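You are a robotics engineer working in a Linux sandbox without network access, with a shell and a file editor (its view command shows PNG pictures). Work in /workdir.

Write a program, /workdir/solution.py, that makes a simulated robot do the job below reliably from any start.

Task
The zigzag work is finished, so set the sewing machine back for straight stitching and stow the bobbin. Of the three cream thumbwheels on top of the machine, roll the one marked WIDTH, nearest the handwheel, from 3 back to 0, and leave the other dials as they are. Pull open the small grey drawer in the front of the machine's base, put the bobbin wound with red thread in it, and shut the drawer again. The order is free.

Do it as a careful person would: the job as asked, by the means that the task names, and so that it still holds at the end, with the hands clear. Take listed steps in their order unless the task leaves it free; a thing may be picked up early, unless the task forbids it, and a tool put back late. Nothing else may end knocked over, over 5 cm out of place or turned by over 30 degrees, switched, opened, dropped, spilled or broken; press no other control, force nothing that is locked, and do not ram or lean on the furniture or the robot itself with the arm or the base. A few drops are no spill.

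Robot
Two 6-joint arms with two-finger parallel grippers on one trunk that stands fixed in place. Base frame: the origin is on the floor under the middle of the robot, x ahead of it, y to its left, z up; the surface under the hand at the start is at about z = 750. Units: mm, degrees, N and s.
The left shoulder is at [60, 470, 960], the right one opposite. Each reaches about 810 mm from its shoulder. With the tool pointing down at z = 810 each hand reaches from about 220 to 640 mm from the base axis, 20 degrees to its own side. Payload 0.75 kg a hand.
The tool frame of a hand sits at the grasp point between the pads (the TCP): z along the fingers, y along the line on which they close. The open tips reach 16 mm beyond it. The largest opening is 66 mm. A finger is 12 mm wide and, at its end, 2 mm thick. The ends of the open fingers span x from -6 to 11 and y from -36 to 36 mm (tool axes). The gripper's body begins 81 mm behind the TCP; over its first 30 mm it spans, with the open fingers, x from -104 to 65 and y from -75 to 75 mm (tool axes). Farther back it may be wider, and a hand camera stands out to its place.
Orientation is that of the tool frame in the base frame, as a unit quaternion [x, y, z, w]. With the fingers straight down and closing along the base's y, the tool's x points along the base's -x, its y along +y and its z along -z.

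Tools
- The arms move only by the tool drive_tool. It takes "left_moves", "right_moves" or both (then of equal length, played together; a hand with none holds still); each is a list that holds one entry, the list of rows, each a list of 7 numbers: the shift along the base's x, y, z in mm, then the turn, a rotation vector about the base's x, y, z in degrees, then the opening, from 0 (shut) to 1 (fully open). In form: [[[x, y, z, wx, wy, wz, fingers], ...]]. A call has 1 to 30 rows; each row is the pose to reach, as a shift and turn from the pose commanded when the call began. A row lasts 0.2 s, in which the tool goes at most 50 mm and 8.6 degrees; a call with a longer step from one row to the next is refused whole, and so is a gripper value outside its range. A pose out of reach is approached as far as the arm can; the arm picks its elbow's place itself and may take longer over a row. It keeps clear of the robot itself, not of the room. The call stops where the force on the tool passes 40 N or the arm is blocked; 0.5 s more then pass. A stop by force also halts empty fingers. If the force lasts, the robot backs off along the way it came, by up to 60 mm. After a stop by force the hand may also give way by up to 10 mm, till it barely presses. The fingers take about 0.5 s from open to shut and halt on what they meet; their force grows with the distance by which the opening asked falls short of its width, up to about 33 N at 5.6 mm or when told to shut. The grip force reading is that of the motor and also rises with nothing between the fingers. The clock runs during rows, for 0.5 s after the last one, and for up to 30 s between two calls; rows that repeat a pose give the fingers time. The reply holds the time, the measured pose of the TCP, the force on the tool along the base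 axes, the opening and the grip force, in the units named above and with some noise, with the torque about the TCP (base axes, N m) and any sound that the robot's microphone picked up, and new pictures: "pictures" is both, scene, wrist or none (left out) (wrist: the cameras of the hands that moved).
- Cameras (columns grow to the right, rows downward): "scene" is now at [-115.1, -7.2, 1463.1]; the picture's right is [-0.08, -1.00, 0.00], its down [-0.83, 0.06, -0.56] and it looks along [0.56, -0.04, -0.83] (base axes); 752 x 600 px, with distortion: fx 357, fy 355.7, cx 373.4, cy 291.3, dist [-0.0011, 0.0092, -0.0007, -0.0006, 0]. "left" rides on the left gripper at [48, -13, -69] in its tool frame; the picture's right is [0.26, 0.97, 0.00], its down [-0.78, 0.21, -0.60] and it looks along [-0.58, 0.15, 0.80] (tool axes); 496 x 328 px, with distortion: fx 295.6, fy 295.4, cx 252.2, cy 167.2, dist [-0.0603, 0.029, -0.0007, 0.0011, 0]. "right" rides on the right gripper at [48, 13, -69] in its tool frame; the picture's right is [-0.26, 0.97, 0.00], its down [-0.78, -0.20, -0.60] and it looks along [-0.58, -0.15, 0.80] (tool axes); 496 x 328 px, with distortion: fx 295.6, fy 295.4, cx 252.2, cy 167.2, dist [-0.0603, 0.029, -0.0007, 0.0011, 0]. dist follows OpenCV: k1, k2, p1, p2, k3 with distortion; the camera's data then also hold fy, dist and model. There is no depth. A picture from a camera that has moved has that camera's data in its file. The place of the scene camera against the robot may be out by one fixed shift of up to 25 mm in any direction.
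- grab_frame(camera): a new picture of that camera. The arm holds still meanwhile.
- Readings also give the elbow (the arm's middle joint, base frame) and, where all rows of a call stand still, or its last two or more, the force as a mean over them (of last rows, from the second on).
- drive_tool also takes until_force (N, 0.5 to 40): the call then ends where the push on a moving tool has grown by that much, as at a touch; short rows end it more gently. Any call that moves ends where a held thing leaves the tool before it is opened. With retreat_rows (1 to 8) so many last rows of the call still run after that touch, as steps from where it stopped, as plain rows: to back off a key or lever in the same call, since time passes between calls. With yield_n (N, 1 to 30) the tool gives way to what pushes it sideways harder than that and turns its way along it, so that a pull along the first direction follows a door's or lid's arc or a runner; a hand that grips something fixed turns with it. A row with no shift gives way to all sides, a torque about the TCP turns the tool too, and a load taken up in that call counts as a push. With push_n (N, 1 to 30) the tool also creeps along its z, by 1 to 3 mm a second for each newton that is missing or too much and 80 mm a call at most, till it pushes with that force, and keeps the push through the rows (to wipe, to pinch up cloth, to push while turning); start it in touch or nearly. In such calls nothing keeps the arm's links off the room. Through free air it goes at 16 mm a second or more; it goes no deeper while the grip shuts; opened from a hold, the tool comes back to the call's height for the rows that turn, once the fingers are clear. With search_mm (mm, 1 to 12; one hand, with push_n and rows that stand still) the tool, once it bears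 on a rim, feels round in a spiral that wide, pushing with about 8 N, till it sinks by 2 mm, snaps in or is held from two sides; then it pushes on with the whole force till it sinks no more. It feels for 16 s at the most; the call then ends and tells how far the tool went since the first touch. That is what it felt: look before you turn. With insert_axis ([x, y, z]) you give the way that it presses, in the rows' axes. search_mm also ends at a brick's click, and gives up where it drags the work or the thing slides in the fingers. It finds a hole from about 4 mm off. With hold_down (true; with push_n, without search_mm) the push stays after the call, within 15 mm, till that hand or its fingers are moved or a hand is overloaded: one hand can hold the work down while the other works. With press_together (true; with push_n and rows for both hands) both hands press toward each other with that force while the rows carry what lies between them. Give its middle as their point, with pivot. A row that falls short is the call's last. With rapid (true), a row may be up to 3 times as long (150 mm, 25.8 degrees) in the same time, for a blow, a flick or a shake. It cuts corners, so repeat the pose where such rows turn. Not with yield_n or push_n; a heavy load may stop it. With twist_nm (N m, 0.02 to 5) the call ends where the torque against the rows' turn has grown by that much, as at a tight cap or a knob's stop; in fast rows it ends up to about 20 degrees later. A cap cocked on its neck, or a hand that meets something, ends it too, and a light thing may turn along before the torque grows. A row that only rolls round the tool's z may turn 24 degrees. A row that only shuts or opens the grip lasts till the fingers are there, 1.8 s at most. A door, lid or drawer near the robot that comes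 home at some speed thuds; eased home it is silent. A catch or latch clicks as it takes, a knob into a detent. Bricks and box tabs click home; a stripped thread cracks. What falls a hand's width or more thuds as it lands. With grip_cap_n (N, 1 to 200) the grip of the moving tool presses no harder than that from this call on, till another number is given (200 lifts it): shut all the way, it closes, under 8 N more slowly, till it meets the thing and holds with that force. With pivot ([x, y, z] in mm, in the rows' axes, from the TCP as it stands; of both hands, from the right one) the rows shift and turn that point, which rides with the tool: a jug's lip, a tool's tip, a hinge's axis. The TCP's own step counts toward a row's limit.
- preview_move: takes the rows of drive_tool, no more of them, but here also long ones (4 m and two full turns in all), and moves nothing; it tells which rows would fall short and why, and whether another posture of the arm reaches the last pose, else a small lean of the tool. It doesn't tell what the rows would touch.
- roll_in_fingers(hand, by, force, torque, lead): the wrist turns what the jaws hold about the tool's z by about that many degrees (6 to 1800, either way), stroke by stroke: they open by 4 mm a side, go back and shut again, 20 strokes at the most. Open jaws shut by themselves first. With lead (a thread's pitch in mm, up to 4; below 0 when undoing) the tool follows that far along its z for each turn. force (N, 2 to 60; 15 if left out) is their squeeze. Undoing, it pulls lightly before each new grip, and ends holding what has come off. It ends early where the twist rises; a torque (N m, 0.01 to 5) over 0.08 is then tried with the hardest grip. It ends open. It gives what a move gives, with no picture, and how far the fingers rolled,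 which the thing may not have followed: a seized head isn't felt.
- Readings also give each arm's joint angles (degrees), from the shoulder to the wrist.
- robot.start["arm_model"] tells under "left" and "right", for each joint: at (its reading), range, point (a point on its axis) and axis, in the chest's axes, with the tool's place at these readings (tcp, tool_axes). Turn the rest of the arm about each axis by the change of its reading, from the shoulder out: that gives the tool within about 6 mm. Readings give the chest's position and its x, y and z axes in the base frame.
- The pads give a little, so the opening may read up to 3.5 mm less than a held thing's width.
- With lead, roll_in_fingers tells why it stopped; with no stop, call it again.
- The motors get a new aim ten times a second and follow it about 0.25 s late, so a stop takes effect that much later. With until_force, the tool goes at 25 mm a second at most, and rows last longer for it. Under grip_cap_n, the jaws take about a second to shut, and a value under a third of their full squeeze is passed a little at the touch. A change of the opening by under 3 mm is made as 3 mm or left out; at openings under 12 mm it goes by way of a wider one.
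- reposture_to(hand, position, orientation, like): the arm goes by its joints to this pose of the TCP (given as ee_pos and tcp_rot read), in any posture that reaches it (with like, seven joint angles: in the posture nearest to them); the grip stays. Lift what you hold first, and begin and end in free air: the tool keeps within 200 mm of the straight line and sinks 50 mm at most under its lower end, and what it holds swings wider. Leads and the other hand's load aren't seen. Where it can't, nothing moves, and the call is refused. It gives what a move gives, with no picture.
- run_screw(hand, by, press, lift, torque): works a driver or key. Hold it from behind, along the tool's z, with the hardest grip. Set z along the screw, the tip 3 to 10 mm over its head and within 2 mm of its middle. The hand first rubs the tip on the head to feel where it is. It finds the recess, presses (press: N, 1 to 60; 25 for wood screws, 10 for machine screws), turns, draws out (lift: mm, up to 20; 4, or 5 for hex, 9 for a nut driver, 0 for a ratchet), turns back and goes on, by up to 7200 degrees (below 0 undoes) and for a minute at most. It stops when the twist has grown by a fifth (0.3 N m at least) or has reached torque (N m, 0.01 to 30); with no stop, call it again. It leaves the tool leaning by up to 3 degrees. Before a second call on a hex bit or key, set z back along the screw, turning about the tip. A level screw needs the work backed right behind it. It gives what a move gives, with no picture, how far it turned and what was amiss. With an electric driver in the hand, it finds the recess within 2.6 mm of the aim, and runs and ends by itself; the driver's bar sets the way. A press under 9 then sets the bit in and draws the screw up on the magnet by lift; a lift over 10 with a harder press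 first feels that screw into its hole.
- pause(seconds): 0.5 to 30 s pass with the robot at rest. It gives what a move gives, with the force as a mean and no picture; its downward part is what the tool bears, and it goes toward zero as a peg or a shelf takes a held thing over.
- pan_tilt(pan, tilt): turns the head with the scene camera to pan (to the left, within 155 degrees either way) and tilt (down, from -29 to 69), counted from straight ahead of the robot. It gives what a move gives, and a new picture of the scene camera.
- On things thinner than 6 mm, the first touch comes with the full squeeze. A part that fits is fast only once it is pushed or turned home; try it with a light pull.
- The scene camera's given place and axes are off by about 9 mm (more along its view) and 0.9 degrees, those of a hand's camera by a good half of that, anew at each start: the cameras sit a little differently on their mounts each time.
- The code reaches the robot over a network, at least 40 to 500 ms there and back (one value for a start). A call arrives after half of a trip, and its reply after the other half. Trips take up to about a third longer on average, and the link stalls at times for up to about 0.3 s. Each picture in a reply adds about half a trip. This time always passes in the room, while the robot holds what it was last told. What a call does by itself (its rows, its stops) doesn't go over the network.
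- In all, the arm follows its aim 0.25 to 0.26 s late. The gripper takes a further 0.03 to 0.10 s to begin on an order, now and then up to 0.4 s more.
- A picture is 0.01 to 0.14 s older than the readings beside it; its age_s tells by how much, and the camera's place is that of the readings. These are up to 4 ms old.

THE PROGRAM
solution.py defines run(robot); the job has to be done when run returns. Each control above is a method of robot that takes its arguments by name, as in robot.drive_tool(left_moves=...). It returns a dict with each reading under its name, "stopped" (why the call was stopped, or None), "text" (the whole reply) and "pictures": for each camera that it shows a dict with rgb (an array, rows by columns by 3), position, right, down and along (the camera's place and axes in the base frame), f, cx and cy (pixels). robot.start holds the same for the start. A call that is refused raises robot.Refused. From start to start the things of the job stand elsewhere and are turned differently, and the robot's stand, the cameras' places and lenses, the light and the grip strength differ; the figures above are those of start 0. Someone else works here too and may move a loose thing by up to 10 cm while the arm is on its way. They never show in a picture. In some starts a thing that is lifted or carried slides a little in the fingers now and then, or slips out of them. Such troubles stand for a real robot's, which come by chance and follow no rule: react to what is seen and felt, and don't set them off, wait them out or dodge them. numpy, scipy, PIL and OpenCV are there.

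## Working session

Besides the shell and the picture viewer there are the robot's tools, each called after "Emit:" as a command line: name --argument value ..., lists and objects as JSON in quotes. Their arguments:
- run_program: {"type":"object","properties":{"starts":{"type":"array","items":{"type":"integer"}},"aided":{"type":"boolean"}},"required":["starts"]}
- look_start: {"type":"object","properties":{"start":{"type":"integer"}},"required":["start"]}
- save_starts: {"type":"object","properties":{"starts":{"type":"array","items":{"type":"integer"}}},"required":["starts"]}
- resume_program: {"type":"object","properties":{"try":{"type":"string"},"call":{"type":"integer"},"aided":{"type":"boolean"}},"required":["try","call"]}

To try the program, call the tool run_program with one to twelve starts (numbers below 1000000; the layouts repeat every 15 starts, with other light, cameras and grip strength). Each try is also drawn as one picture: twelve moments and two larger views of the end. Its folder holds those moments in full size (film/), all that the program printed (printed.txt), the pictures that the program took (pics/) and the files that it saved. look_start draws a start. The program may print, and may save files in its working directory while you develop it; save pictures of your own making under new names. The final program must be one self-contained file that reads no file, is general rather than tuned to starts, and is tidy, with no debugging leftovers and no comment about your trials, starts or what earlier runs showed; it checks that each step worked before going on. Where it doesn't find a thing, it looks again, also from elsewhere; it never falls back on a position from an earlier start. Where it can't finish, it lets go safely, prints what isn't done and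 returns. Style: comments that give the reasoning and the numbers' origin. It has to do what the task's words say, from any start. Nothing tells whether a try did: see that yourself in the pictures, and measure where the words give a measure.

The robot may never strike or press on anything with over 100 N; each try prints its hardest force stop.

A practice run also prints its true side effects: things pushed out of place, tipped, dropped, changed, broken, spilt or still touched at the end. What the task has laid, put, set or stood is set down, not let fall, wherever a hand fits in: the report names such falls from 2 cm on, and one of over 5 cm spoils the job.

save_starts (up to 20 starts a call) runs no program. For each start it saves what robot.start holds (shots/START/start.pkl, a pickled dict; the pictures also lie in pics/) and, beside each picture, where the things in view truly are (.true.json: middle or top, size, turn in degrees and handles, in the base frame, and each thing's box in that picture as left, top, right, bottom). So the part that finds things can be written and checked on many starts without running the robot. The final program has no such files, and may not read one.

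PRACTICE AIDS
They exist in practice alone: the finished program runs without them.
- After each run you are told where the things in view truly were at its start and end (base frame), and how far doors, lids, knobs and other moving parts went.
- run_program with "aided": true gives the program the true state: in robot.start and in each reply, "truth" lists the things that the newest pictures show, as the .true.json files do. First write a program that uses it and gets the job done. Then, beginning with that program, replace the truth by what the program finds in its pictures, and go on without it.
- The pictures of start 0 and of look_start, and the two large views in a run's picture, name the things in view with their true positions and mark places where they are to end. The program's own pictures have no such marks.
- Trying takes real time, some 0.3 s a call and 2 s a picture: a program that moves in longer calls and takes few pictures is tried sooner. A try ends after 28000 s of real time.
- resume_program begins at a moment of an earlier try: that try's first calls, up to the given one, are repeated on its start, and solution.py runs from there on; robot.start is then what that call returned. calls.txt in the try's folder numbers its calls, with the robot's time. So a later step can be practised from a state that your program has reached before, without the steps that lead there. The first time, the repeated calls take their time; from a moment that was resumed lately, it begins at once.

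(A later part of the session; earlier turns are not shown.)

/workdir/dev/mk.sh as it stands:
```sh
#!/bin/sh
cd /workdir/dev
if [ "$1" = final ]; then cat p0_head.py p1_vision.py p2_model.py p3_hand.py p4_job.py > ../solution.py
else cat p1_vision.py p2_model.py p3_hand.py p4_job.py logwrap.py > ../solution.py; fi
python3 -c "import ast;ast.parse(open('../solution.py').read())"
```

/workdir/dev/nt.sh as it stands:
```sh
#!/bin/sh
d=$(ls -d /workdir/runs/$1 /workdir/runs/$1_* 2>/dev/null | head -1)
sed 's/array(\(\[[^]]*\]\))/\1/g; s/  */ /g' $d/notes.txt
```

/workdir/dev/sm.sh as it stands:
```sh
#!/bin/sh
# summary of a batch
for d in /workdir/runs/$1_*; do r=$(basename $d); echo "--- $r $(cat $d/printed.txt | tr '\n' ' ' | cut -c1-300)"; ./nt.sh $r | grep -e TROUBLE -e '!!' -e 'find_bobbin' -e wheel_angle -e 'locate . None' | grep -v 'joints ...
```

```bash
cd /workdir/dev && ./sm.sh 017; ./nt.sh 017_start1 | grep -v -e " reach " -e "  find " | cut -c1-220 | sed -n '60,330p'
```

```text
--- 017_start0 
 7 wheel_angle 14.5 dial=43.8 awer=0.0 bob=[399.0, 322.0, 756.0] t0
 16 wheel_angle -0.5 dial=0.0 awer=0.0 bob=[399.0, 322.0, 756.0] t0
 20 find_bobbin [-51. 323.5 0. ] head score 0.38 dial=0.0 awer=0.0 bob=[399.0, 322.0, 756.0] t0
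 46 find_bobbin [-49. 320. 0.] hand True) score 0.32 dial=-0.0 awer=90.3 bob=[399.0, 322.0, 756.0] t0
 64 stow_bobbin TROUBLE injected
 69 find_bobbin [-37.5 231.9 0. ] head score 0.39 dial=-0.0 awer=90.3 bob=[412.0, 231.0, 756.0] t0
 77 find_bobbin [-37.1 228.7 0. ] hand True) score 0.51 dial=-0.0 awer=90.3 bob=[412.0, 231.0, 756.0] t0
 93 stow_bobbin TROUBLE injected
 98 find_bobbin [ 54.2 460.6 0. ] head score 0.42 dial=-0.0 awer=90.3 bob=[504.0, 460.0, 756.0] t0
106 find_bobbin [ 59.2 455.6 0. ] hand True) score 0.37 dial=-0.0 awer=90.3 bob=[504.0, 460.0, 756.0] t0
123 stow_bobbin TROUBLE injected
128 find_bobbin [-167.2 308.3 0. ] head score 0.36 dial=-0.0 awer=90.3 bob=[283.0, 306.0, 756.0] t0
136 find_bobbin [-163.1 304.6 0. ] hand True) score 0.33 dial=-0.0 awer=90.3 bob=[283.0, 306.0, 756.0] t0
156 stow_bobbin TROUBLE injected
161 find_bobbin [-132.5 200.6 0. ] head score 0.35 dial=-0.0 awer=90.3 bob=[318.0, 199.0, 756.0] t0
169 find_bobbin [-133. 195.6 0. ] hand True) score 0.49 dial=-0.0 awer=90.3 bob=[318.0, 199.0, 756.0] t0
195 find_bobbin [62.7 13.3 0. ] drawer score 1.03 dial=-0.0 awer=90.3 bob=[339.0, 23.0, 776.0] t0
--- 017_start1 
 7 wheel_angle 15.5 dial=43.8 awer=0.0 bob=[435.0, 315.0, 756.0] t0
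 19 wheel_angle -0.25 dial=0.0 awer=0.0 bob=[435.0, 315.0, 756.0] t0
 23 find_bobbin [-63.2 315.2 0. ] head score 0.22 dial=0.0 awer=0.0 bob=[435.0, 315.0, 756.0] t0
 47 find_bobbin [-59. 308.9 0. ] hand True) score 0.33 dial=-0.0 awer=89.1 bob=[435.0, 315.0, 756.0] t0
 62 stow_bobbin TROUBLE injected
 70 find_bobbin None drawer score 0.00 dial=-0.0 awer=89.1 bob=[332.0, 184.0, 756.0] t0
 73 find_bobbin [-166.7 185. 0. ] head score 0.14 dial=-0.0 awer=89.1 bob=[332.0, 184.0, 756.0] t0
 80 find_bobbin [-164.2 183.8 0. ] hand True) score 0.37 dial=-0.0 awer=89.1 bob=[332.0, 184.0, 756.0] t0
 92 stow_bobbin TROUBLE injected
102 find_bobbin None drawer score 0.00 dial=-0.0 awer=89.1 bob=[343.0, 140.0, 756.0] t0
105 find_bobbin [-157.3 142. 0. ] head score 0.14 dial=-0.0 awer=89.1 bob=[343.0, 140.0, 756.0] t0
112 find_bobbin [-155.2 141.5 0. ] hand True) score 0.50 dial=-0.0 awer=89.1 bob=[343.0, 140.0, 756.0] t0
126 stow_bobbin TROUBLE injected
133 find_bobbin None drawer score 0.00 dial=-0.0 awer=89.1 bob=[402.0, 126.0, 756.0] t0
136 find_bobbin [-97.3 125.8 0. ] head score 0.12 dial=-0.0 awer=89.1 bob=[402.0, 126.0, 756.0] t0
144 find_bobbin [-95.9 125.4 0. ] hand True) score 0.46 dial=-0.0 awer=89.1 bob=[402.0, 126.0, 756.0] t0
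168 stow_bobbin TROUBLE injected
176 find_bobbin [59.7 2.1 0. ] drawer score 0.80 dial=-0.0 awer=89.1 bob=[385.0, 11.0, 776.0] t0 bob=[372.0, 63.0, 776.0] t0 bob=[476.0, 129.0, 814.0] t0
--- 017_start4 
 9 wheel_angle 14.5 dial=43.8 awer=0.0 bob=[455.0, 368.0, 756.0] t0
 19 wheel_angle 0.25 dial=0.0 awer=0.0 bob=[455.0, 368.0, 756.0] t0
 29 find_bobbin [-49. 388. 0.] head score 0.45 dial=0.0 awer=0.0 bob=[455.0, 368.0, 756.0] t0
 55 find_bobbin [-41.5 360.5 0. ] hand True) score 0.38 dial=-0.0 awer=89.7 bob=[455.0, 368.0, 756.0] t0
 71 stow_bobbin TROUBLE injected
 79 find_bobbin None drawer score 0.00 dial=-0.0 awer=89.7 bob=[343.0, 156.0, 760.0] t90
 88 find_bobbin None head score 0.06 dial=-0.0 awer=89.7 bob=[343.0, 156.0, 760.0] t90
 88 find_bobbin None ((-60, np.float64(145.25068882466212)), (180, 200), False) score 0.01 dial=-0.0 awer=89.7 bob=[343.0, 156.0, 760.0] t90
 90 find_bobbin None head score 0.04 dial=-0.0 awer=89.7 bob=[343.0, 156.0, 760.0] t90
 90 find_bobbin [-159.7 164.5 0. ] ((-60, np.float64(145.25068882466212)), (180, 200), False) score 1.11 dial=-0.0 awer=89.7 bob=[343.0, 156.0, 760.0] t90
100 find_bobbin [-166.8 155.2 0. ] hand False) score 1.13 dial=-0.0 awer=89.7 bob=[343.0, 156.0, 760.0] t90
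103 find_bobbin [ 4.3 -3.6 0. ] ((0, 0), (20, 20), False) score 1.15 dial=-0.0 awer=89.7 bob=[343.0, 156.0, 760.0] t90
105 find_bobbin [ 1.1 -2.1 0. ] ((0, 0), (20, 20), False) score 1.21 dial=-0.0 awer=89.7 bob=[343.0, 156.0, 760.0] t90
107 find_bobbin [ 0. -0.8 0. ] ((0, 0), (20, 20), False) score 1.16 dial=-0.0 awer=89.7 bob=[343.0, 156.0, 760.0] t90
124 find_bobbin [62.9 -0.7 0. ] drawer score 1.25 dial=-0.0 awer=89.7 bob=[380.0, 19.0, 780.0] t90
138 !! ['heard: thud'] None
--- 017_start8 Not done: the red bobbin is not in the drawer: the bobbin is no longer where it was seen 
 8 wheel_angle 14.75 dial=43.8 awer=0.0 bob=[453.0, 279.0, 756.0] t0
 17 wheel_angle 0.0 dial=0.0 awer=0.0 bob=[453.0, 279.0, 756.0] t0
 21 find_bobbin [-47.1 381.2 0. ] head score 0.23 dial=0.0 awer=0.0 bob=[453.0, 279.0, 756.0] t0
 52 find_bobbin [-40.9 381.2 0. ] hand True) score 0.34 dial=-0.0 awer=86.5 bob=[453.0, 279.0, 756.0] t0
 70 stow_bobbin TROUBLE injected
 75 find_bobbin [ 24.1 470.5 0. ] head score 0.29 dial=-0.0 awer=86.5 bob=[522.0, 372.0, 756.0] t0
 83 find_bobbin [ 28.7 473.5 0. ] hand True) score 0.34 dial=-0.0 awer=86.5 bob=[522.0, 372.0, 756.0] t0
100 stow_bobbin TROUBLE injected
108 find_bobbin None drawer score 0.00 dial=-0.0 awer=86.5 bob=[344.0, -5.0, 760.0] t90
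111 find_bobbin None head score 0.03 dial=-0.0 awer=86.5 bob=[344.0, -5.0, 760.0] t90
111 find_bobbin [-153.3 93.7 0. ] ((-60, np.float64(100.46673523232013)), (180, 200), False) score 0.66 dial=-0.0 awer=86.5 bob=[344.0, -5.0, 760.0] t90
119 find_bobbin [-150.7 93.3 0. ] hand False) score 1.08 dial=-0.0 awer=86.5 bob=[344.0, -5.0, 760.0] t90
122 find_bobbin [ 1. -2.8 0. ] ((0, 0), (20, 20), False) score 1.12 dial=-0.0 awer=86.5 bob=[344.0, -5.0, 760.0] t90
124 find_bobbin [ 2.3 -4.2 0. ] ((0, 0), (20, 20), False) score 1.11 dial=-0.0 awer=86.5 bob=[344.0, -5.0, 760.0] t90
127 find_bobbin [ 0.8 -2.5 0. ] ((0, 0), (20, 20), False) score 1.04 dial=-0.0 awer=84.7 bob=[344.0, -5.0, 760.0] t90
137 !! [] stopped in row 4 (left hand): the held thing left the tool; the commanded pose is now the measured one
137 reach TROUBLE the left hand stopped in row 4 (left hand): the held thing left the tool; the commanded pose is now the measured one
137 stow_bobbin TROUBLE the left hand stopped in row 4 (left hand): the held thing left the tool; the commanded pose is now the measured one
138 !! [] stopped in row 6 (left hand): the held thing left the tool; the commanded pose is now the measured one
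138 reach TROUBLE the left hand stopped in row 6 (left hand): the held thing left the tool; the commanded pose is now the measured one
138 back_off TROUBLE the left hand stopped in row 6 (left hand): the held thing left the tool; the commanded pose is now the measured one
138 clear_hands TROUBLE the left hand stopped in row 6 (left hand): the held thing left the tool; the commanded pose is now the measured one
146 find_bobbin None drawer score 0.00 dial=-0.0 awer=68.6 bob=[310.0, -92.0, 760.0] t90
149 find_bobbin None head score 0.03 dial=-0.0 awer=68.6 bob=[310.0, -92.0, 760.0] t90
149 find_bobbin [-186.8 10.5 0. ] ((-60, np.float64(100.46673523232013)), (180, 200), False) score 0.74 dial=-0.0 awer=68.6 bob=[310.0, -92.0, 760.0] t90
156 find_bobbin None hand False) score 0.02 dial=-0.0 awer=68.6 bob=[310.0, -92.0, 760.0] t90
156 pick TROUBLE the bobbin is no longer where it was seen
156 stow_bobbin TROUBLE the bobbin is no longer where it was seen
166 find_bobbin None drawer score 0.00 dial=-0.0 awer=68.6 bob=[310.0, -92.0, 760.0] t90
169 find_bobbin None head score 0.03 dial=-0.0 awer=68.6 bob=[310.0, -92.0, 760.0] t90
169 find_bobbin [-187.8 9.2 0. ] ((-60, np.float64(100.46673523232013)), (180, 200), False) score 0.76 dial=-0.0 awer=68.6 bob=[310.0, -92.0, 760.0] t90
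177 find_bobbin None hand False) score 0.02 dial=-0.0 awer=68.6 bob=[310.0, -92.0, 760.0] t90
177 pick TROUBLE the bobbin is no longer where it was seen
177 stow_bobbin TROUBLE the bobbin is no longer where it was seen
187 find_bobbin None drawer score 0.00 dial=-0.0 awer=68.6 bob=[310.0, -92.0, 760.0] t90
190 find_bobbin None head score 0.03 dial=-0.0 awer=68.6 bob=[310.0, -92.0, 760.0] t90
190 find_bobbin [-192.2 7.5 0. ] ((-60, np.float64(100.46673523232013)), (180, 200), False) score 0.74 dial=-0.0 awer=68.6 bob=[310.0, -92.0, 760.0] t90
198 find_bobbin [-226. 8.8 0. ] hand False) score 0.68 dial=-0.0 awer=68.6 bob=[310.0, -92.0, 760.0] t90
203 reach TROUBLE the right hand does not get to its place
203 pick TROUBLE the right hand does not get to its place
203 stow_bobbin TROUBLE the right hand does not get to its place
212 find_bobbin None drawer score 0.02 dial=-0.0 awer=95.0 bob=[291.0, -97.0, 760.0] t90 bob=[320.0, -54.0, 776.0] t0 bob=[420.0, 37.0, 814.0] t0
215 find_bobbin None head score 0.04 dial=-0.0 awer=95.0 bob=[291.0, -97.0, 760.0] t90
215 find_bobbin None ((-60, np.float64(100.46673523232013)), (180, 200), False) score 0.07 dial=-0.0 awer=95.0 bob=[291.0, -97.0, 760.0] t90
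216 find_bobbin None head score 0.04 dial=-0.0 awer=95.0 bob=[291.0, -97.0, 760.0] t90
216 find_bobbin None ((-60, np.float64(100.46673523232013)), (180, 200), False) score 0.07 dial=-0.0 awer=95.0 bob=[291.0, -97.0, 760.0] t90
217 find_bobbin None head score 0.04 dial=-0.0 awer=95.0 bob=[291.0, -97.0, 760.0] t90
217 find_bobbin None ((-60, np.float64(100.46673523232013)), (180, 200), False) score 0.10 dial=-0.0 awer=95.0 bob=[291.0, -97.0, 760.0] t90
218 find_bobbin None head score 0.04 dial=-0.0 awer=95.0 bob=[291.0, -97.0, 760.0] t90
218 find_bobbin None ((-60, np.float64(100.46673523232013)), (180, 200), False) score 0.15 dial=-0.0 awer=95.0 bob=[291.0, -97.0, 760.0] t90
219 find_bobbin None head score 0.03 dial=-0.0 awer=95.0 bob=[291.0, -97.0, 760.0] t90
219 find_bobbin None ((-60, np.float64(100.46673523232013)), (180, 200), False) score 0.03 dial=-0.0 awer=95.0 bob=[291.0, -97.0, 760.0] t90
221 find_bobbin None head score 0.05 dial=-0.0 awer=95.0 bob=[291.0, -97.0, 760.0] t90 bob=[420.0, 37.0, 814.0] t0
221 find_bobbin None ((-60, np.float64(100.46673523232013)), (180, 200), False) score 0.01 dial=-0.0 awer=95.0 bob=[291.0, -97.0, 760.0] t90 bob=[420.0, 37.0, 814.0] t0
223 find_bobbin None head score 0.01 dial=-0.0 awer=95.0 bob=[291.0, -97.0, 760.0] t90 bob=[420.0, 37.0, 814.0] t0 bob=[320.0, -54.0, 776.0] t0
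223 find_bobbin None ((-60, np.float64(100.46673523232013)), (180, 200), False) score 0.01 dial=-0.0 awer=95.0 bob=[291.0, -97.0, 760.0] t90 bob=[420.0, 37.0, 814.0] t0 b
228 find_bobbin None head score 0.03 dial=-0.0 awer=95.0 bob=[291.0, -97.0, 760.0] t90 bob=[320.0, -54.0, 776.0] t0 bob=[420.0, 37.0, 814.0] t0
228 find_bobbin [-225.5 -4.5 0. ] ((-60, np.float64(100.46673523232013)), (180, 200), False) score 0.53 dial=-0.0 awer=95.0 bob=[291.0, -97.0, 760.0] t90 bob=[320.0, -54.
235 locate r None dial=-0.0 awer=95.0 bob=[291.0, -97.0, 760.0] t90 bob=[320.0, -54.0, 776.0] t0 bob=[420.0, 37.0, 814.0] t0
240 find_bobbin None hand False) score 0.04 dial=-0.0 awer=95.0 bob=[291.0, -97.0, 760.0] t90 bob=[320.0, -54.0, 776.0] t0 bob=[420.0, 37.0, 814.0] t0
240 pick TROUBLE the bobbin is no longer where it was seen
240 stow_bobbin TROUBLE the bobbin is no longer where it was seen
250 !! [] stopped in row 8 (right hand): the force on the tool passed its limit at 40 N (the readings are from after the stop); the commanded pose is now the measured one
250 reach TROUBLE the right hand stopped in row 8 (right hand): the force on the tool passed its limit at 40 N (the readings are from after the stop); the commanded pose 
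250 face_handle TROUBLE the right hand stopped in row 8 (right hand): the force on the tool passed its limit at 40 N (the readings are from after the stop); the commanded
250 shut_drawer TROUBLE the right hand stopped in row 8 (right hand): the force on the tool passed its limit at 40 N (the readings are from after the stop); the commanded
 35 gap (0,) 46.8 32.1
 36 shift l [-87. -1.8 -0. ] miss [5.1 1.8 0.1] tip [327.5 29.5 771.3] F [10.4, -15.0, -0.9] q4 [83.8, -100.4] push
 36 == slide_drawer None pulled 81.8 t 78.6
 37 shift l [-5.2 -0.1 -0. ] miss [-1. 0.2 0. ] tip [321.2 29.7 771.3] F [11.5, -11.3, -4.4] q4 [84.5, -99.8] push
 37 == slide_drawer None pulled 88.0 t 80.5
 38 gap (66.0,) 65.8 0.1
 39 shift l [-14.2 1.8 30.4] miss [-0.1 0.1 -1.4] tip [298.2 27.3 800.1] F [8.5, -17.1, -8.1] q4 [86.4, -99.3] 
 40 find 88 12 agree 1.00 n 88
 40 locate l ([310.8, 29.6, 786.8], [-1.5, 2. , -0.7], 'tip', [-12.7, -1.9, 13.4], 'skew', [-0. , -0.2, -2.2]) dial=-0.0 awer=89.1 bob=[435.0, 315.0, 756.0] t0
 40 == leave_handle None pulled 89.5 t 85.0
 40 == open_drawer None pulled 89.5 t 85.0
 40 == start_work None pulled 89.5 t 85.0
 41 gap (66.0,) 65.8 0.1
 42 shift l [40.3 24.3 65.2] miss [ 1.4 -0.1 -0.2] tip [340.2 50. 865.9] F [7.1, -16.7, -3.0] q4 [92.4, -105.7] 
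 43 find 126 25 agree 0.99 n 120
 43 locate l ([309.2, 29.7, 783.1], [-1.6, 2.2, -4.3], 'tip', [31.9, 20.7, 82.4], 'skew', [ 1.6, -0.9, -2.5]) dial=-0.0 awer=89.1 bob=[435.0, 315.0, 756.0] t0
 43 == find_seat pulled 89.5 t 90.0
 43 == pick_axes [1. 0.1 0.2] [ 0.2 0. -1. ]
 44 shift l [-15.4 -0.3 14.5] miss [-0.6 -2.1 1.4] tip [324.6 48.6 881.4] F [8.8, -15.1, -3.5] q4 [93.2, -104.3] 
 44 == back_off None pulled 89.5 t 91.9
 45 shift l [ -3. 272.2 -0.1] miss [ 0. -2.3 9.4] tip [319.6 320.3 889.4] F [10.1, -8.1, -3.8] q4 [132.3, -137.4] 
 46 shift l [183.7 6.4 -87.4] miss [-4.5 1.1 -4. ] tip [498.7 327.9 798. ] F [-14.1, 3.9, 2.7] q4 [101.9, -153.2] 
 47 find_bobbin [-59. 308.9 0. ] ([-63.2, 315.2, 0. ], (45, 45), True) score 0.33 dial=-0.0 awer=89.1 bob=[435.0, 315.0, 756.0] t0
 48 gap (44,) 43.7 0.1
 49 shift l [-63.6 -11.1 1.9] miss [ 1.5 1.6 -2.2] tip [437. 318. 797.7] F [13.3, -4.4, -6.1] q4 [115.0, -147.4] 
 50 find 40 14 agree 0.85 n 40
 50 locate l ([438.2, 319.2, 754.5], [2.6, 2.8, 4.5], 'tip', [-1.4, -1.1, 43.3], 'skew', [ 1.6, -0.9, -2.5]) dial=-0.0 awer=89.1 bob=[435.0, 315.0, 756.0] t0
 51 shift l [ 1.4 1.1 -19.3] miss [ 0.7 -0.5 4.2] tip [439. 318.6 782.8] F [2.2, -1.6, 6.1] q4 [115.3, -147.4] 
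 52 shift l [-0.8 0.6 -4.2] miss [-0. -0.3 -0.6] tip [438.2 318.9 778. ] F [2.3, -2.0, 6.0] q4 [115.7, -147.4] 
 53 find 40 14 agree 0.90 n 40
 53 locate l ([435.8, 317.8, 747.2], [-2.4, -1.4, -7.3], 'tip', [ 2.1, 1.3, 30.5], 'skew', [ 1.6, -0.9, -2.5]) dial=-0.0 awer=89.1 bob=[435.0, 315.0, 756.0] t0
 54 shift l [ -2.1 -1.3 -21.5] miss [-0.1 0.5 1.5] tip [435.7 318.3 757.8] F [3.6, 0.0, 6.2] q4 [116.4, -146.5] 
 55 find 40 14 agree 0.88 n 40
 55 locate l ([436.4, 318.2, 749.3], [0.6, 0.5, 2.1], 'tip', [-1. , 0.2, 8.2], 'skew', [ 1.6, -0.9, -2.5]) dial=-0.0 awer=89.1 bob=[435.0, 315.0, 756.0] t0
 56 shift l [ 1. -0.1 -4.2] miss [-0.2 0.5 -0.6] tip [436.2 318.8 752.7] F [-5.9, 2.3, 6.8] q4 [116.5, -146.3] 
 57 gap (0, 15) 19.3 15.7
 57 == pick None pulled 89.5 t 118.3
 57 #### FAULT slip [-157, 200, 22]
 58 shift l [ 0. 0. 18.] miss [ 0.6 -0.4 -2.3] tip [436.9 317.9 768. ] F [-0.2, 0.8, -10.2] q4 [116.1, -146.9] 
 59 shift l [-99.3 -1.7 3.3] miss [ 2.2 -1.8 4.7] tip [339.8 314.4 776. ] F [10.8, -5.2, -8.0] q4 [135.0, -133.2] 
< truncated lines 162-204 >
...0, 184.0, 756.0] t0
 81 gap (44,) 43.7 0.0
 82 shift l [-21.8 -70. -2.2] miss [1.3 1.6 0.2] tip [333.8 192.4 800.3] F [-8.9, 11.5, 1.5] q4 [106.6, -51.7] 
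 83 find 40 14 agree 0.88 n 40
 83 locate l ([331.4, 189.1, 746.4], [-1.1, -1.7, -3.6], 'tip', [ 2.6, 3. , 54. ], 'skew', [ 2.8, -0.6, -2.9]) dial=-0.0 awer=89.1 bob=[332.0, 184.0, 756.0] t0
 84 shift l [ -2.6 -3.1 -30. ] miss [-0.2 -0.8 1.6] tip [331. 188.2 771.9] F [3.1, -1.6, 5.7] q4 [106.9, -50.1] 
 85 find 40 14 agree 0.90 n 40
 85 locate l ([332.5, 188.5, 747.7], [ 1.2, -0.6, 1.3], 'tip', [-1.7, -0. , 24. ], 'skew', [ 2.8, -0.6, -2.9]) dial=-0.0 awer=89.1 bob=[332.0, 184.0, 756.0] t0
 86 shift l [ 1.7 0.1 -15. ] miss [-1.4 0.1 -0.4] tip [331.2 188.6 756.3] F [-5.7, 6.2, 5.4] q4 [107.0, -49.6] 
 87 find 40 14 agree 0.88 n 40
 87 locate l ([332.6, 188.1, 749.1], [ 0.1, -0.4, 1.4], 'tip', [-1.2, 0.5, 7.1], 'skew', [ 2.8, -0.6, -2.9]) dial=-0.0 awer=89.1 bob=[332.0, 184.0, 756.0] t0
 88 shift l [ 1.2 -0.5 -3.1] miss [-0.1 0.6 -0.5] tip [332.5 188.6 752.5] F [-8.4, 8.7, 5.8] q4 [106.8, -49.6] 
 89 gap (0, 15) 19.0 15.6
 89 == pick None pulled 89.5 t 198.1
 89 #### FAULT hold [-157, 145, 70]
 90 shift l [ 0. 0. 18.] miss [-0.5 0.6 -5.2] tip [334.1 188.4 765.9] F [2.4, -0.9, -9.0] q4 [106.5, -49.7] 
 91 shift l [ 3.1 -27.3 8.7] miss [-0.1 0.3 0.4] tip [339.8 152.5 774.3] F [8.5, -9.8, -7.9] q4 [112.9, -134.5] 
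 92 shift l [ 0.6 -0.3 44.8] miss [ 0.2 0.9 -2.1] tip [340.7 153. 817. ] F [0.2, 0.7, -10.2] q4 [111.7, -133.3] 
 92 stow_bobbin TROUBLE injected
 94 gap (34.8,) 35.0 0.2
 94 == let_go None pulled 89.5 t 213.2
 95 shift l [-4.8 7.7 49.2] miss [-0.1 -2.2 -3.1] tip [339.7 153.7 865.6] F [-0.7, 0.2, -10.3] q4 [110.3, -132.2] 
 96 shift l [-17.4 -0.4 13.4] miss [ 2.6 -0.4 1.5] tip [325. 152.8 880.6] F [11.1, -10.1, -5.1] q4 [111.8, -130.1] 
 96 == back_off None pulled 89.5 t 216.9
 97 shift l [-35.4 36.5 113.9] miss [-0.7 0.2 1.8] tip [285.8 196.6 995.9] F [2.6, -1.7, -6.9] q4 [104.1, -29.0] 
 97 == gate None pulled 89.5 t 221.3
 98 shift l [ 21.2 278.1 146.4] miss [1.8 1.4 3.2] tip [ 301.8 471.6 1145.2] F [-9.3, -1.6, -11.8] q4 [89.0, 1.8] 
 98 == clear_hands None pulled 89.5 t 225.8
 98 == clear_hands None pulled 89.5 t 225.8
 99 shift l [ -22.3 -279.7 -151.4] miss [-3.2 -0.1 -3.2] tip [282.9 196.1 990.8] F [-7.2, 10.6, -3.3] q4 [105.1, -28.9] 
 99 == gate None pulled 89.5 t 230.2
 99 == start_work None pulled 89.5 t 230.2
 99 == back_off None pulled 89.5 t 230.2
100 gap (66.0,) 65.8 0.1
101 shift l [ 44.3 -128.4 -131.8] miss [-1.5 3.6 -3. ] tip [323.7 66.9 855.4] F [-7.2, 12.4, 1.5] q4 [96.6, 33.8] 
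102 find_bobbin None ((68, 0), (40, 52), False) score 0.00 dial=-0.0 awer=89.1 bob=[343.0, 140.0, 756.0] t0
102 == bobbin_in_drawer False pulled 89.5 t 236.1
103 shift l [-11.2 6. 48.4] miss [ 4.5 -3.2 -3.3] tip [317.3 69. 900.5] F [0.1, 1.0, -8.9] q4 [94.6, 34.0] 
103 == back_off None pulled 89.5 t 238.3
104 shift l [-12.7 401.5 240.9] miss [ 0.4 -3.3 8.9] tip [ 300.6 466.4 1150.9] F [-10.2, -1.3, -11.5] q4 [88.2, 2.0] 
104 == clear_hands None pulled 89.5 t 243.6
105 find 199 (150, 300, 0) agree 0.94 n 199
105 find_bobbin [-157.3 142. 0. ] ((-20, 50), (220, 600)) score 0.14 dial=-0.0 awer=89.1 bob=[343.0, 140.0, 756.0] t0
105 == clear_hands None pulled 89.5 t None
105 == spot_bobbin ([-157.3, 142. , 0. ], True) pulled 89.5 t None
105 == clear_hands None pulled 89.5 t None
106 shift l [ -20.9 -275. -157.1] miss [-2.3 3.5 -2.3] tip [283.9 199.6 991.7] F [-6.7, 10.9, -3.1] q4 [105.7, -29.7] 
106 == gate None pulled 89.5 t 249.2
106 == start_work None pulled 89.5 t 249.2
107 gap (66.0,) 65.8 0.0
108 shift l [ 45.7 -138.9 -127.3] miss [-1. 2.4 -2.5] tip [335. 56.3 864. ] F [-7.8, 13.2, 0.8] q4 [96.2, -107.7] 
109 find 126 25 agree 1.00 n 120
109 locate l ([308.5, 33.1, 779.8], [ 0. , 1.6, -8.3], 'tip', [27.3, 22.2, 84.3], 'skew', [ 4.1, -0.6, -3. ]) dial=-0.0 awer=89.1 bob=[343.0, 140.0, 756.0] t0
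109 == find_seat pulled 89.5 t 256.3
109 == pick_axes [-0.4 0.8 -0.3] [ 0.2 -0.3 -0.9]
109 == back_off None pulled 89.5 t 256.3
110 shift l [ -5.9 132.4 18.4] miss [-0.2 -1.6 1.2] tip [321.2 187.6 881.2] F [11.1, -11.3, -1.5] q4 [123.5, -27.6] 
111 shift l [ 0.2 1.1 -62. ] miss [-0. 0.4 4.9] tip [321.5 189.1 824.1] F [1.3, -3.4, 6.1] q4 [127.8, -34.3] 
112 find_bobbin [-155.2 141.5 0. ] ([-157.3, 142. , 0. ], (45, 45), True) score 0.50 dial=-0.0 awer=89.1 bob=[343.0, 140.0, 756.0] t0
113 gap (44,) 44.0 0.1
114 shift l [ 21.5 -38.7 -23.3] miss [-1.2 2. -2.4] tip [341.1 152.5 797.6] F [-8.1, 8.5, 4.6] q4 [119.5, -32.3] 
115 find 40 14 agree 1.00 n 40
115 locate l ([345.3, 145.8, 746.1], [ 3.1, -4.6, -3.9], 'tip', [-3.8, 6.5, 51.6], 'skew', [ 4.1, -0.6, -3. ]) dial=-0.0 awer=89.1 bob=[343.0, 140.0, 756.0] t0
116 shift l [ 4. -6.4 -27.6] miss [-0.2 0.4 -0. ] tip [345.2 146.2 770.1] F [-6.3, 8.2, 6.8] q4 [118.2, -35.6] 
117 find 40 14 agree 1.00 n 40
117 locate l ([346.2, 144.5, 747.4], [ 0.8, -1.3, 1.3], 'tip', [-0.8, 1.4, 22.3], 'skew', [ 4.1, -0.6, -3. ]) dial=-0.0 awer=89.1 bob=[343.0, 140.0, 756.0] t0
118 shift l [ 0.8 -1.4 -13.3] miss [-0.8 0.5 1.1] tip [345.4 145. 757.5] F [-8.0, 7.8, 6.8] q4 [118.1, -38.0] 
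119 find 40 14 agree 1.00 n 40
119 locate l ([346.4, 144.1, 748.2], [ 0.2, -0.4, 0.9], 'tip', [-0.7, 0.6, 9.3], 'skew', [ 4.1, -0.6, -3. ]) dial=-0.0 awer=89.1 bob=[343.0, 140.0, 756.0] t0
120 shift l [ 0.7 -0.6 -5.3] miss [ 0.4 -1. -0.4] tip [346.7 143.1 751.9] F [-7.3, 7.2, 7.6] q4 [117.4, -39.2] 
121 gap (0, 15) 19.3 12.6
121 == pick None pulled 89.5 t 281.7
121 #### FAULT slip [-157, 145, 70]
122 shift l [ 0. 0. 18.] miss [ 0.2 0.2 -2.5] tip [349.6 141.2 768.4] F [2.0, -1.9, -10.5] q4 [117.0, -34.7] 
123 shift l [-14.4 13.9 3.6] miss [-2.3 0.5 -0.2] tip [337.5 154.7 772.7] F [2.0, -1.8, -9.1] q4 [113.4, -135.4] 
124 shift l [ 2.9 -0.9 45.5] miss [-0.5 -0.4 -1.1] tip [339.9 153.4 817.1] F [-0.8, 1.4, -9.7] q4 [111.3, -134.4] 
125 gap (30,) 30.0 0.1
126 gap (0, 15) 0.0 21.1
126 stow_bobbin TROUBLE injected
126 == let_go None pulled 89.5 t 295.4
127 shift l [-3.2 6. 49.5] miss [ 1. -3.1 -0. ] tip [340. 156. 869.7] F [-1.3, -1.4, -9.4] q4 [109.3, -133.2] 
127 == back_off None pulled 89.5 t 297.4
128 shift l [-50.8 35.4 123.8] miss [ 1.6 -1. 4.4] tip [288.2 197.1 997.8] F [1.0, 0.3, -8.3] q4 [104.5, -29.1] 
128 == gate None pulled 89.5 t 301.8
129 shift l [ 18.9 277.7 144.6] miss [ 0.1 -0.8 2.8] tip [ 300.2 469.5 1144.8] F [-10.2, -1.2, -10.9] q4 [89.7, 1.9] 
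129 == clear_hands None pulled 89.5 t 306.3
129 == clear_hands None pulled 89.5 t 306.3
130 shift l [ -20.6 -275.9 -151.8] miss [-1.2 3. -3.3] tip [285. 200.8 989.9] F [-7.2, 10.4, -3.9] q4 [106.6, -29.7] 
130 == gate None pulled 89.5 t 310.7
130 == start_work None pulled 89.5 t 310.7
130 == back_off None pulled 89.5 t 310.7
131 gap (66.0,) 66.1 0.0
132 shift l [ 42.3 -133.1 -131. ] miss [-2.3 2.8 -0.7] tip [322.9 66. 857.7] F [-6.9, 12.0, 1.5] q4 [97.7, 34.0] 
133 find_bobbin None ((68, 0), (40, 52), False) score 0.00 dial=-0.0 awer=89.1 bob=[402.0, 126.0, 756.0] t0
133 == bobbin_in_drawer False pulled 89.5 t 316.6
134 shift l [-11.2 6.1 48.3] miss [ 1.9 -1.2 -4.2] tip [313.8 70.5 901.9] F [1.1, 0.3, -9.3] q4 [96.3, 34.2] 
134 == back_off None pulled 89.5 t 318.8
135 shift l [ -9.3 399.9 239.5] miss [ 2.2 -2.6 6.4] tip [ 302.4 467.1 1148.4] F [-10.4, -1.6, -11.3] q4 [88.7, 1.7] 
135 == clear_hands None pulled 89.5 t 324.0
136 find 199 (150, 300, 0) agree 0.93 n 199
136 find_bobbin [-97.3 125.8 0. ] ((-20, 50), (220, 600)) score 0.12 dial=-0.0 awer=89.1 bob=[402.0, 126.0, 756.0] t0
136 == clear_hands None pulled 89.5 t None
136 == spot_bobbin ([-97.3, 125.8, 0. ], True) pulled 89.5 t None
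136 == clear_hands None pulled 89.5 t None
137 shift l [ -22.7 -274.1 -155.4] miss [-2.6 2.1 -1.7] tip [283.7 199.9 991.6] F [-6.5, 8.7, -2.6] q4 [106.6, -30.0] 
137 == gate None pulled 89.5 t 329.6
137 == start_work None pulled 89.5 t 329.6
138 gap (66.0,) 66.1 0.1
139 shift l [ 46. -137.5 -127.8] miss [-0.4 2.3 -2.6] tip [335.6 58. 863. ] F [-6.7, 13.3, 2.1] q4 [96.9, -107.5] 
140 find 126 25 agree 1.00 n 120
140 locate l ([308.1, 34.5, 778.3], [-0.4, 1.4, -9. ], 'tip', [28. , 22.8, 84.9], 'skew', [ 5. , -0.6, -3.2]) dial=-0.0 awer=89.1 bob=[402.0, 126.0, 756.0] t0
140 == find_seat pulled 89.5 t 336.7
140 == pick_axes [-0.3 0.8 -0.5] [ 0.2 -0.5 -0.9]
141 shift l [-11.5 -0.2 16.8] miss [ 1.2 -2.3 -2. ] tip [325.3 55.2 878. ] F [7.2, -10.5, -5.6] q4 [96.8, -107.1] 
141 == back_off None pulled 89.5 t 338.6
142 shift l [ 3.1 133.2 3.9] miss [-0.8 -0.5 5.8] tip [320.6 186.1 885.7] F [9.9, -8.6, -2.6] q4 [131.0, -57.8] 
143 shift l [ 60.6 1.3 -75. ] miss [-2.6 1.6 3.5] tip [378.6 188.9 814.2] F [-9.0, 5.8, 5.0] q4 [125.2, -88.0] 
144 find_bobbin [-95.9 125.4 0. ] ([-97.3, 125.8, 0. ], (45, 45), True) score 0.46 dial=-0.0 awer=89.1 bob=[402.0, 126.0, 756.0] t0
145 gap (44,) 44.0 0.1
146 shift l [ 21.1 -52.5 -14.1] miss [1. 3.8 1.7] tip [402.6 140.6 801.7] F [-19.9, 22.6, 15.5] q4 [114.7, -76.5] 
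147 find 40 14 agree 1.00 n 40
147 locate l ([405.4, 130.8, 746.8], [ 3.8, -6. , -3.2], 'tip', [-2.4, 9.8, 54.9], 'skew', [ 5. , -0.6, -3.2]) dial=-0.0 awer=89.1 bob=[402.0, 126.0, 756.0] t0 bob=[463.0, 136.0, 814.0] t0 bob=[358.0, 57.0, 776.0] t0
148 shift l [ 2.6 -9.8 -30.9] miss [ 1.2 -2.4 10.1] tip [406.8 128.2 781. ] F [-20.2, 18.4, 19.1] q4 [113.1, -86.7] 
149 shift l [ -1.4 2.7 -10.2] miss [ 2.8 -3. 9.6] tip [408.4 127.6 780.5] F [-7.8, 7.6, 15.0] q4 [113.6, -92.2] 
150 shift l [-3.1 3.2 -9.7] miss [ 2.6 -3.1 7.1] tip [408.1 127.5 778. ] F [-1.9, -1.3, 8.3] q4 [114.4, -99.7] 
151 shift l [-2.7 3.3 -7.1] miss [ 0.1 0.4 -2.6] tip [405.5 131.3 768.2] F [0.8, -2.3, 6.0] q4 [115.2, -104.7] 
152 find 40 14 agree 1.00 n 40
152 locate l ([407.3, 129.2, 748.8], [ 1.9, -1.7, 2. ], 'tip', [-1.9, 2.5, 19.1], 'skew', [ 5. , -0.6, -3.2]) dial=-0.0 awer=89.1 bob=[402.0, 126.0, 756.0] t0 bob=[473.0, 130.0, 814.0] t0 bob=[366.0, 53.0, 776.0] t0
153 shift l [ 2. -2.4 -10.1] miss [-2.4 2.4 -1.1] tip [404.8 131.7 756.6] F [-11.3, 8.5, 9.2] q4 [115.0, -108.7] 
154 shift l [ 2.4 -2.5 1.2] miss [-2.7 0.7 -1.9] tip [404.4 129.9 755.9] F [-14.6, 11.5, 9.0] q4 [114.6, -106.4] 
155 shift l [ 2.8 -0.8 1.9] miss [-2.4 0.1 -1.7] tip [404.8 129.3 756.1] F [-12.1, 8.3, -0.4] q4 [114.3, -104.9] 
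156 find 40 14 agree 1.00 n 40
156 locate l ([407.3, 128.5, 749.1], [ 0. , -0.7, 0.3], 'tip', [-2.1, 0.5, 7.3], 'skew', [ 5. , -0.6, -3.2]) dial=-0.0 awer=89.1 bob=[402.0, 126.0, 756.0] t0 bob=[367.0, 53.0, 776.0] t0 bob=[473.0, 130.0, 814.0] t0
157 shift l [ 2.1 -0.5 -3.3] miss [ 1. -0.1 4.4] tip [408.3 128.3 757.5] F [-19.8, 12.4, 10.5] q4 [113.8, -104.8] 
158 shift l [-1. 0.2 -4.4] miss [ 2. -1.5 4.1] tip [409.4 126.9 757.2] F [-7.6, 5.4, 8.8] q4 [113.7, -107.4] 
159 shift l [-2.2 1.6 -4.1] miss [ 2.2 -2.1 2.9] tip [409.6 126.3 756.1] F [1.4, 0.0, 4.5] q4 [114.1, -112.6] 
160 shift l [-1.4 1.8 -2.8] miss [-1.5 0.2 1. ] tip [405.8 128.8 754.1] F [-11.8, 5.7, 8.7] q4 [112.5, -96.3] 
161 gap (0, 15) 19.3 14.9
161 == pick None pulled 89.5 t 378.0
161 #### FAULT slip [-135, 30, 70]
162 shift l [ 0. 0. 18.] miss [-1.3 2.2 -6.8] tip [407.2 131.7 765.1] F [10.5, -7.8, -11.6] q4 [112.4, -89.2] 
163 shift l [-66.6 -3.8 6. ] miss [ 0.6 -1.5 2.7] tip [341.2 126.3 773.8] F [10.9, -8.3, -8.8] q4 [123.5, -102.2] 
164 shift l [-5.6 27.1 -0.5] miss [-1.6 2.5 0.5] tip [337.8 157.8 774.3] F [2.1, -0.6, -9.7] q4 [114.7, -138.5] 
165 shift l [ 2.3 -2.7 44.8] miss [-1.6 1. -2.5] tip [338.5 156.1 816.6] F [-0.1, 1.1, -9.7] q4 [112.8, -136.4] 
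166 shift l [ 26. -115.5 2.5] miss [ 2.1 -0.1 1.5] tip [366.6 40.5 820.6] F [-10.8, 15.0, -0.1] q4 [84.0, -125.7] 
167 gap (30,) 30.2 0.1
168 gap (0, 15) 0.0 18.2
168 stow_bobbin TROUBLE injected
168 == let_go None pulled 89.5 t 396.8
169 shift l [-3.3 6. 49.5] miss [ 0.4 -1.6 -7.9] tip [363.2 44.1 862. ] F [-0.5, -0.1, -9.1] q4 [82.4, -125.0] 
170 shift l [-38.8 -0.8 17.1] miss [ 2.2 -0.5 4.6] tip [326.7 42.7 883.7] F [11.3, -16.2, -2.4] q4 [87.1, -120.8] 
170 == back_off None pulled 89.5 t 400.7
171 shift l [-38. 150.1 110.6] miss [-0.3 -3.7 6.5] tip [ 286. 195.8 1000.8] F [6.3, -11.4, 0.9] q4 [104.7, -28.5] 
171 == gate None pulled 89.5 t 405.2
172 shift l [ 21.2 279. 141.6] miss [1.5 1.8 3.1] tip [ 301.5 471.9 1145.1] F [-8.8, -0.9, -11.4] q4 [89.2, 1.4] 
172 == clear_hands None pulled 89.5 t 410.1
172 == clear_hands None pulled 89.5 t 410.1
173 shift l [ -22.4 -277.1 -151.2] miss [-2.6 2.4 -4.1] tip [283.2 201.6 990. ] F [-7.3, 11.2, -2.9] q4 [107.7, -29.7] 
173 == gate None pulled 89.5 t 414.5
173 == start_work None pulled 89.5 t 414.5
173 == back_off None pulled 89.5 t 414.5
174 gap (66.0,) 65.8 0.1
175 shift l [ 44.1 -133.9 -131. ] miss [-1.1 3.7 -2.9] tip [324.1 66.9 855.5] F [-6.6, 13.6, 1.6] q4 [98.5, 33.5] 
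176 find_bobbin [59.7 2.1 0. ] ((68, 0), (40, 52), False) score 0.80 dial=-0.0 awer=89.1 bob=[385.0, 11.0, 776.0] t0 bob=[372.0, 63.0, 776.0] t0 bob=[476.0, 129.0, 814.0] t0
176 == bobbin_in_drawer True pulled 89.5 t 420.4
176 == stow_bobbin None pulled 89.5 t 420.4
176 == attempt True pulled 89.5 t 420.4
176 == start_work None pulled 89.5 t 420.4
177 gap (66.0,) 65.8 0.1
178 shift l [-49. -38.7 -27.6] miss [ 1.3 -0.7 0.5] tip [286.7 26.9 832.6] F [1.0, 0.9, 5.0] q4 [90.0, -86.8] 
179 find 88 20 agree 0.95 n 73
179 locate l ([328.8, 31.9, 784.4], [18. , 4.3, -3. ], 'tip', [-42.2, -3.7, 47.9], 'skew', [ 4.3, -0.5, -0.5]) dial=-0.0 awer=89.1 bob=[385.0, 11.0, 776.0] t0 bob=[372.0, 63.0, 776.0] t0 bob=[476.0, 129.0, 814.0] t0
180 shift l [ 30. 5.2 -32.6] miss [-1.9 0.6 -0.3] tip [313. 32.2 798.1] F [-7.4, 12.3, 3.2] q4 [89.7, -102.3] 
181 find 88 8 agree 1.00 n 88
181 locate l ([328.9, 27.3, 784.9], [ 0.1, -4.5, 0.5], 'tip', [-15.5, 4.9, 13.3], 'skew', [ 4.2, -0.5, 0.1]) dial=-0.0 awer=89.1 bob=[385.0, 11.0, 776.0] t0 bob=[372.0, 63.0, 776.0] t0 bob=[476.0, 129.0, 814.0] t0
182 shift l [ 1.6 -4.9 -26.3] miss [0.3 0.1 1.2] tip [315.1 27.2 773.1] F [-5.4, 14.1, 4.7] q4 [88.4, -101.5] 
183 find 88 8 agree 1.00 n 88
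183 locate l ([329.2, 26. , 786.3], [ 0.3, -1.4, 1.3], 'tip', [-13.9, 1. , -13.3], 'skew', [ 3.8, -0.6, 0.2]) dial=-0.0 awer=89.1 bob=[385.0, 11.0, 776.0] t0 bob=[372.0, 63.0, 776.0] t0 bob=[476.0, 129.0, 814.0] t0
183 == face_handle pulled 71.1 t 435.7
184 gap (0,) 0.0 24.5
185 shift l [4.8 0.8 0.2] miss [-0.7 0.1 -0.1] tip [320.5 25.9 773.2] F [-7.8, 13.7, 4.0] q4 [87.7, -101.8] 
186 shift l [59.1 1.2 0. ] miss [-4.8 -4. 0. ] tip [374.7 22.8 773.2] F [-13.5, 14.9, 2.1] q4 [79.5, -110.8] push
186 == slide_drawer None pulled 17.1 t 443.6
187 shift l [24.1 0.5 0. ] miss [-0.9 -0. -0.3] tip [397.9 23.3 772.9] F [-13.3, 14.2, 3.2] q4 [75.2, -114.1] push
187 == slide_drawer None pulled -6.1 t 450.1
188 shift l [-14. -0.3 -0. ] miss [ 5. 3. -5.6] tip [388.8 26.3 767.2] F [12.5, -18.4, -6.5] q4 [76.6, -112.5] 
189 gap (66.0,) 65.8 0.0
190 shift l [ 4.4 2.5 34.4] miss [-1.2 -1.1 -0.8] tip [391.3 28.2 800.7] F [1.2, -4.4, -8.4] q4 [76.5, -113.5] 
191 find 88 12 agree 0.95 n 88
```

```bash
cd /workdir/dev && ./mk.sh && tail -3 ../solution.py
```

```text
    finally:
        pickle.dump(LOG.items, open('log.pkl', 'wb')); open('notes.txt', 'w').write('\n'.join(NOTES) + '\n')
        pickle.dump([s[:-1] + (np.packbits(s[-1]),) for s in SHOTS], open('shots.pkl', 'wb'))
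```

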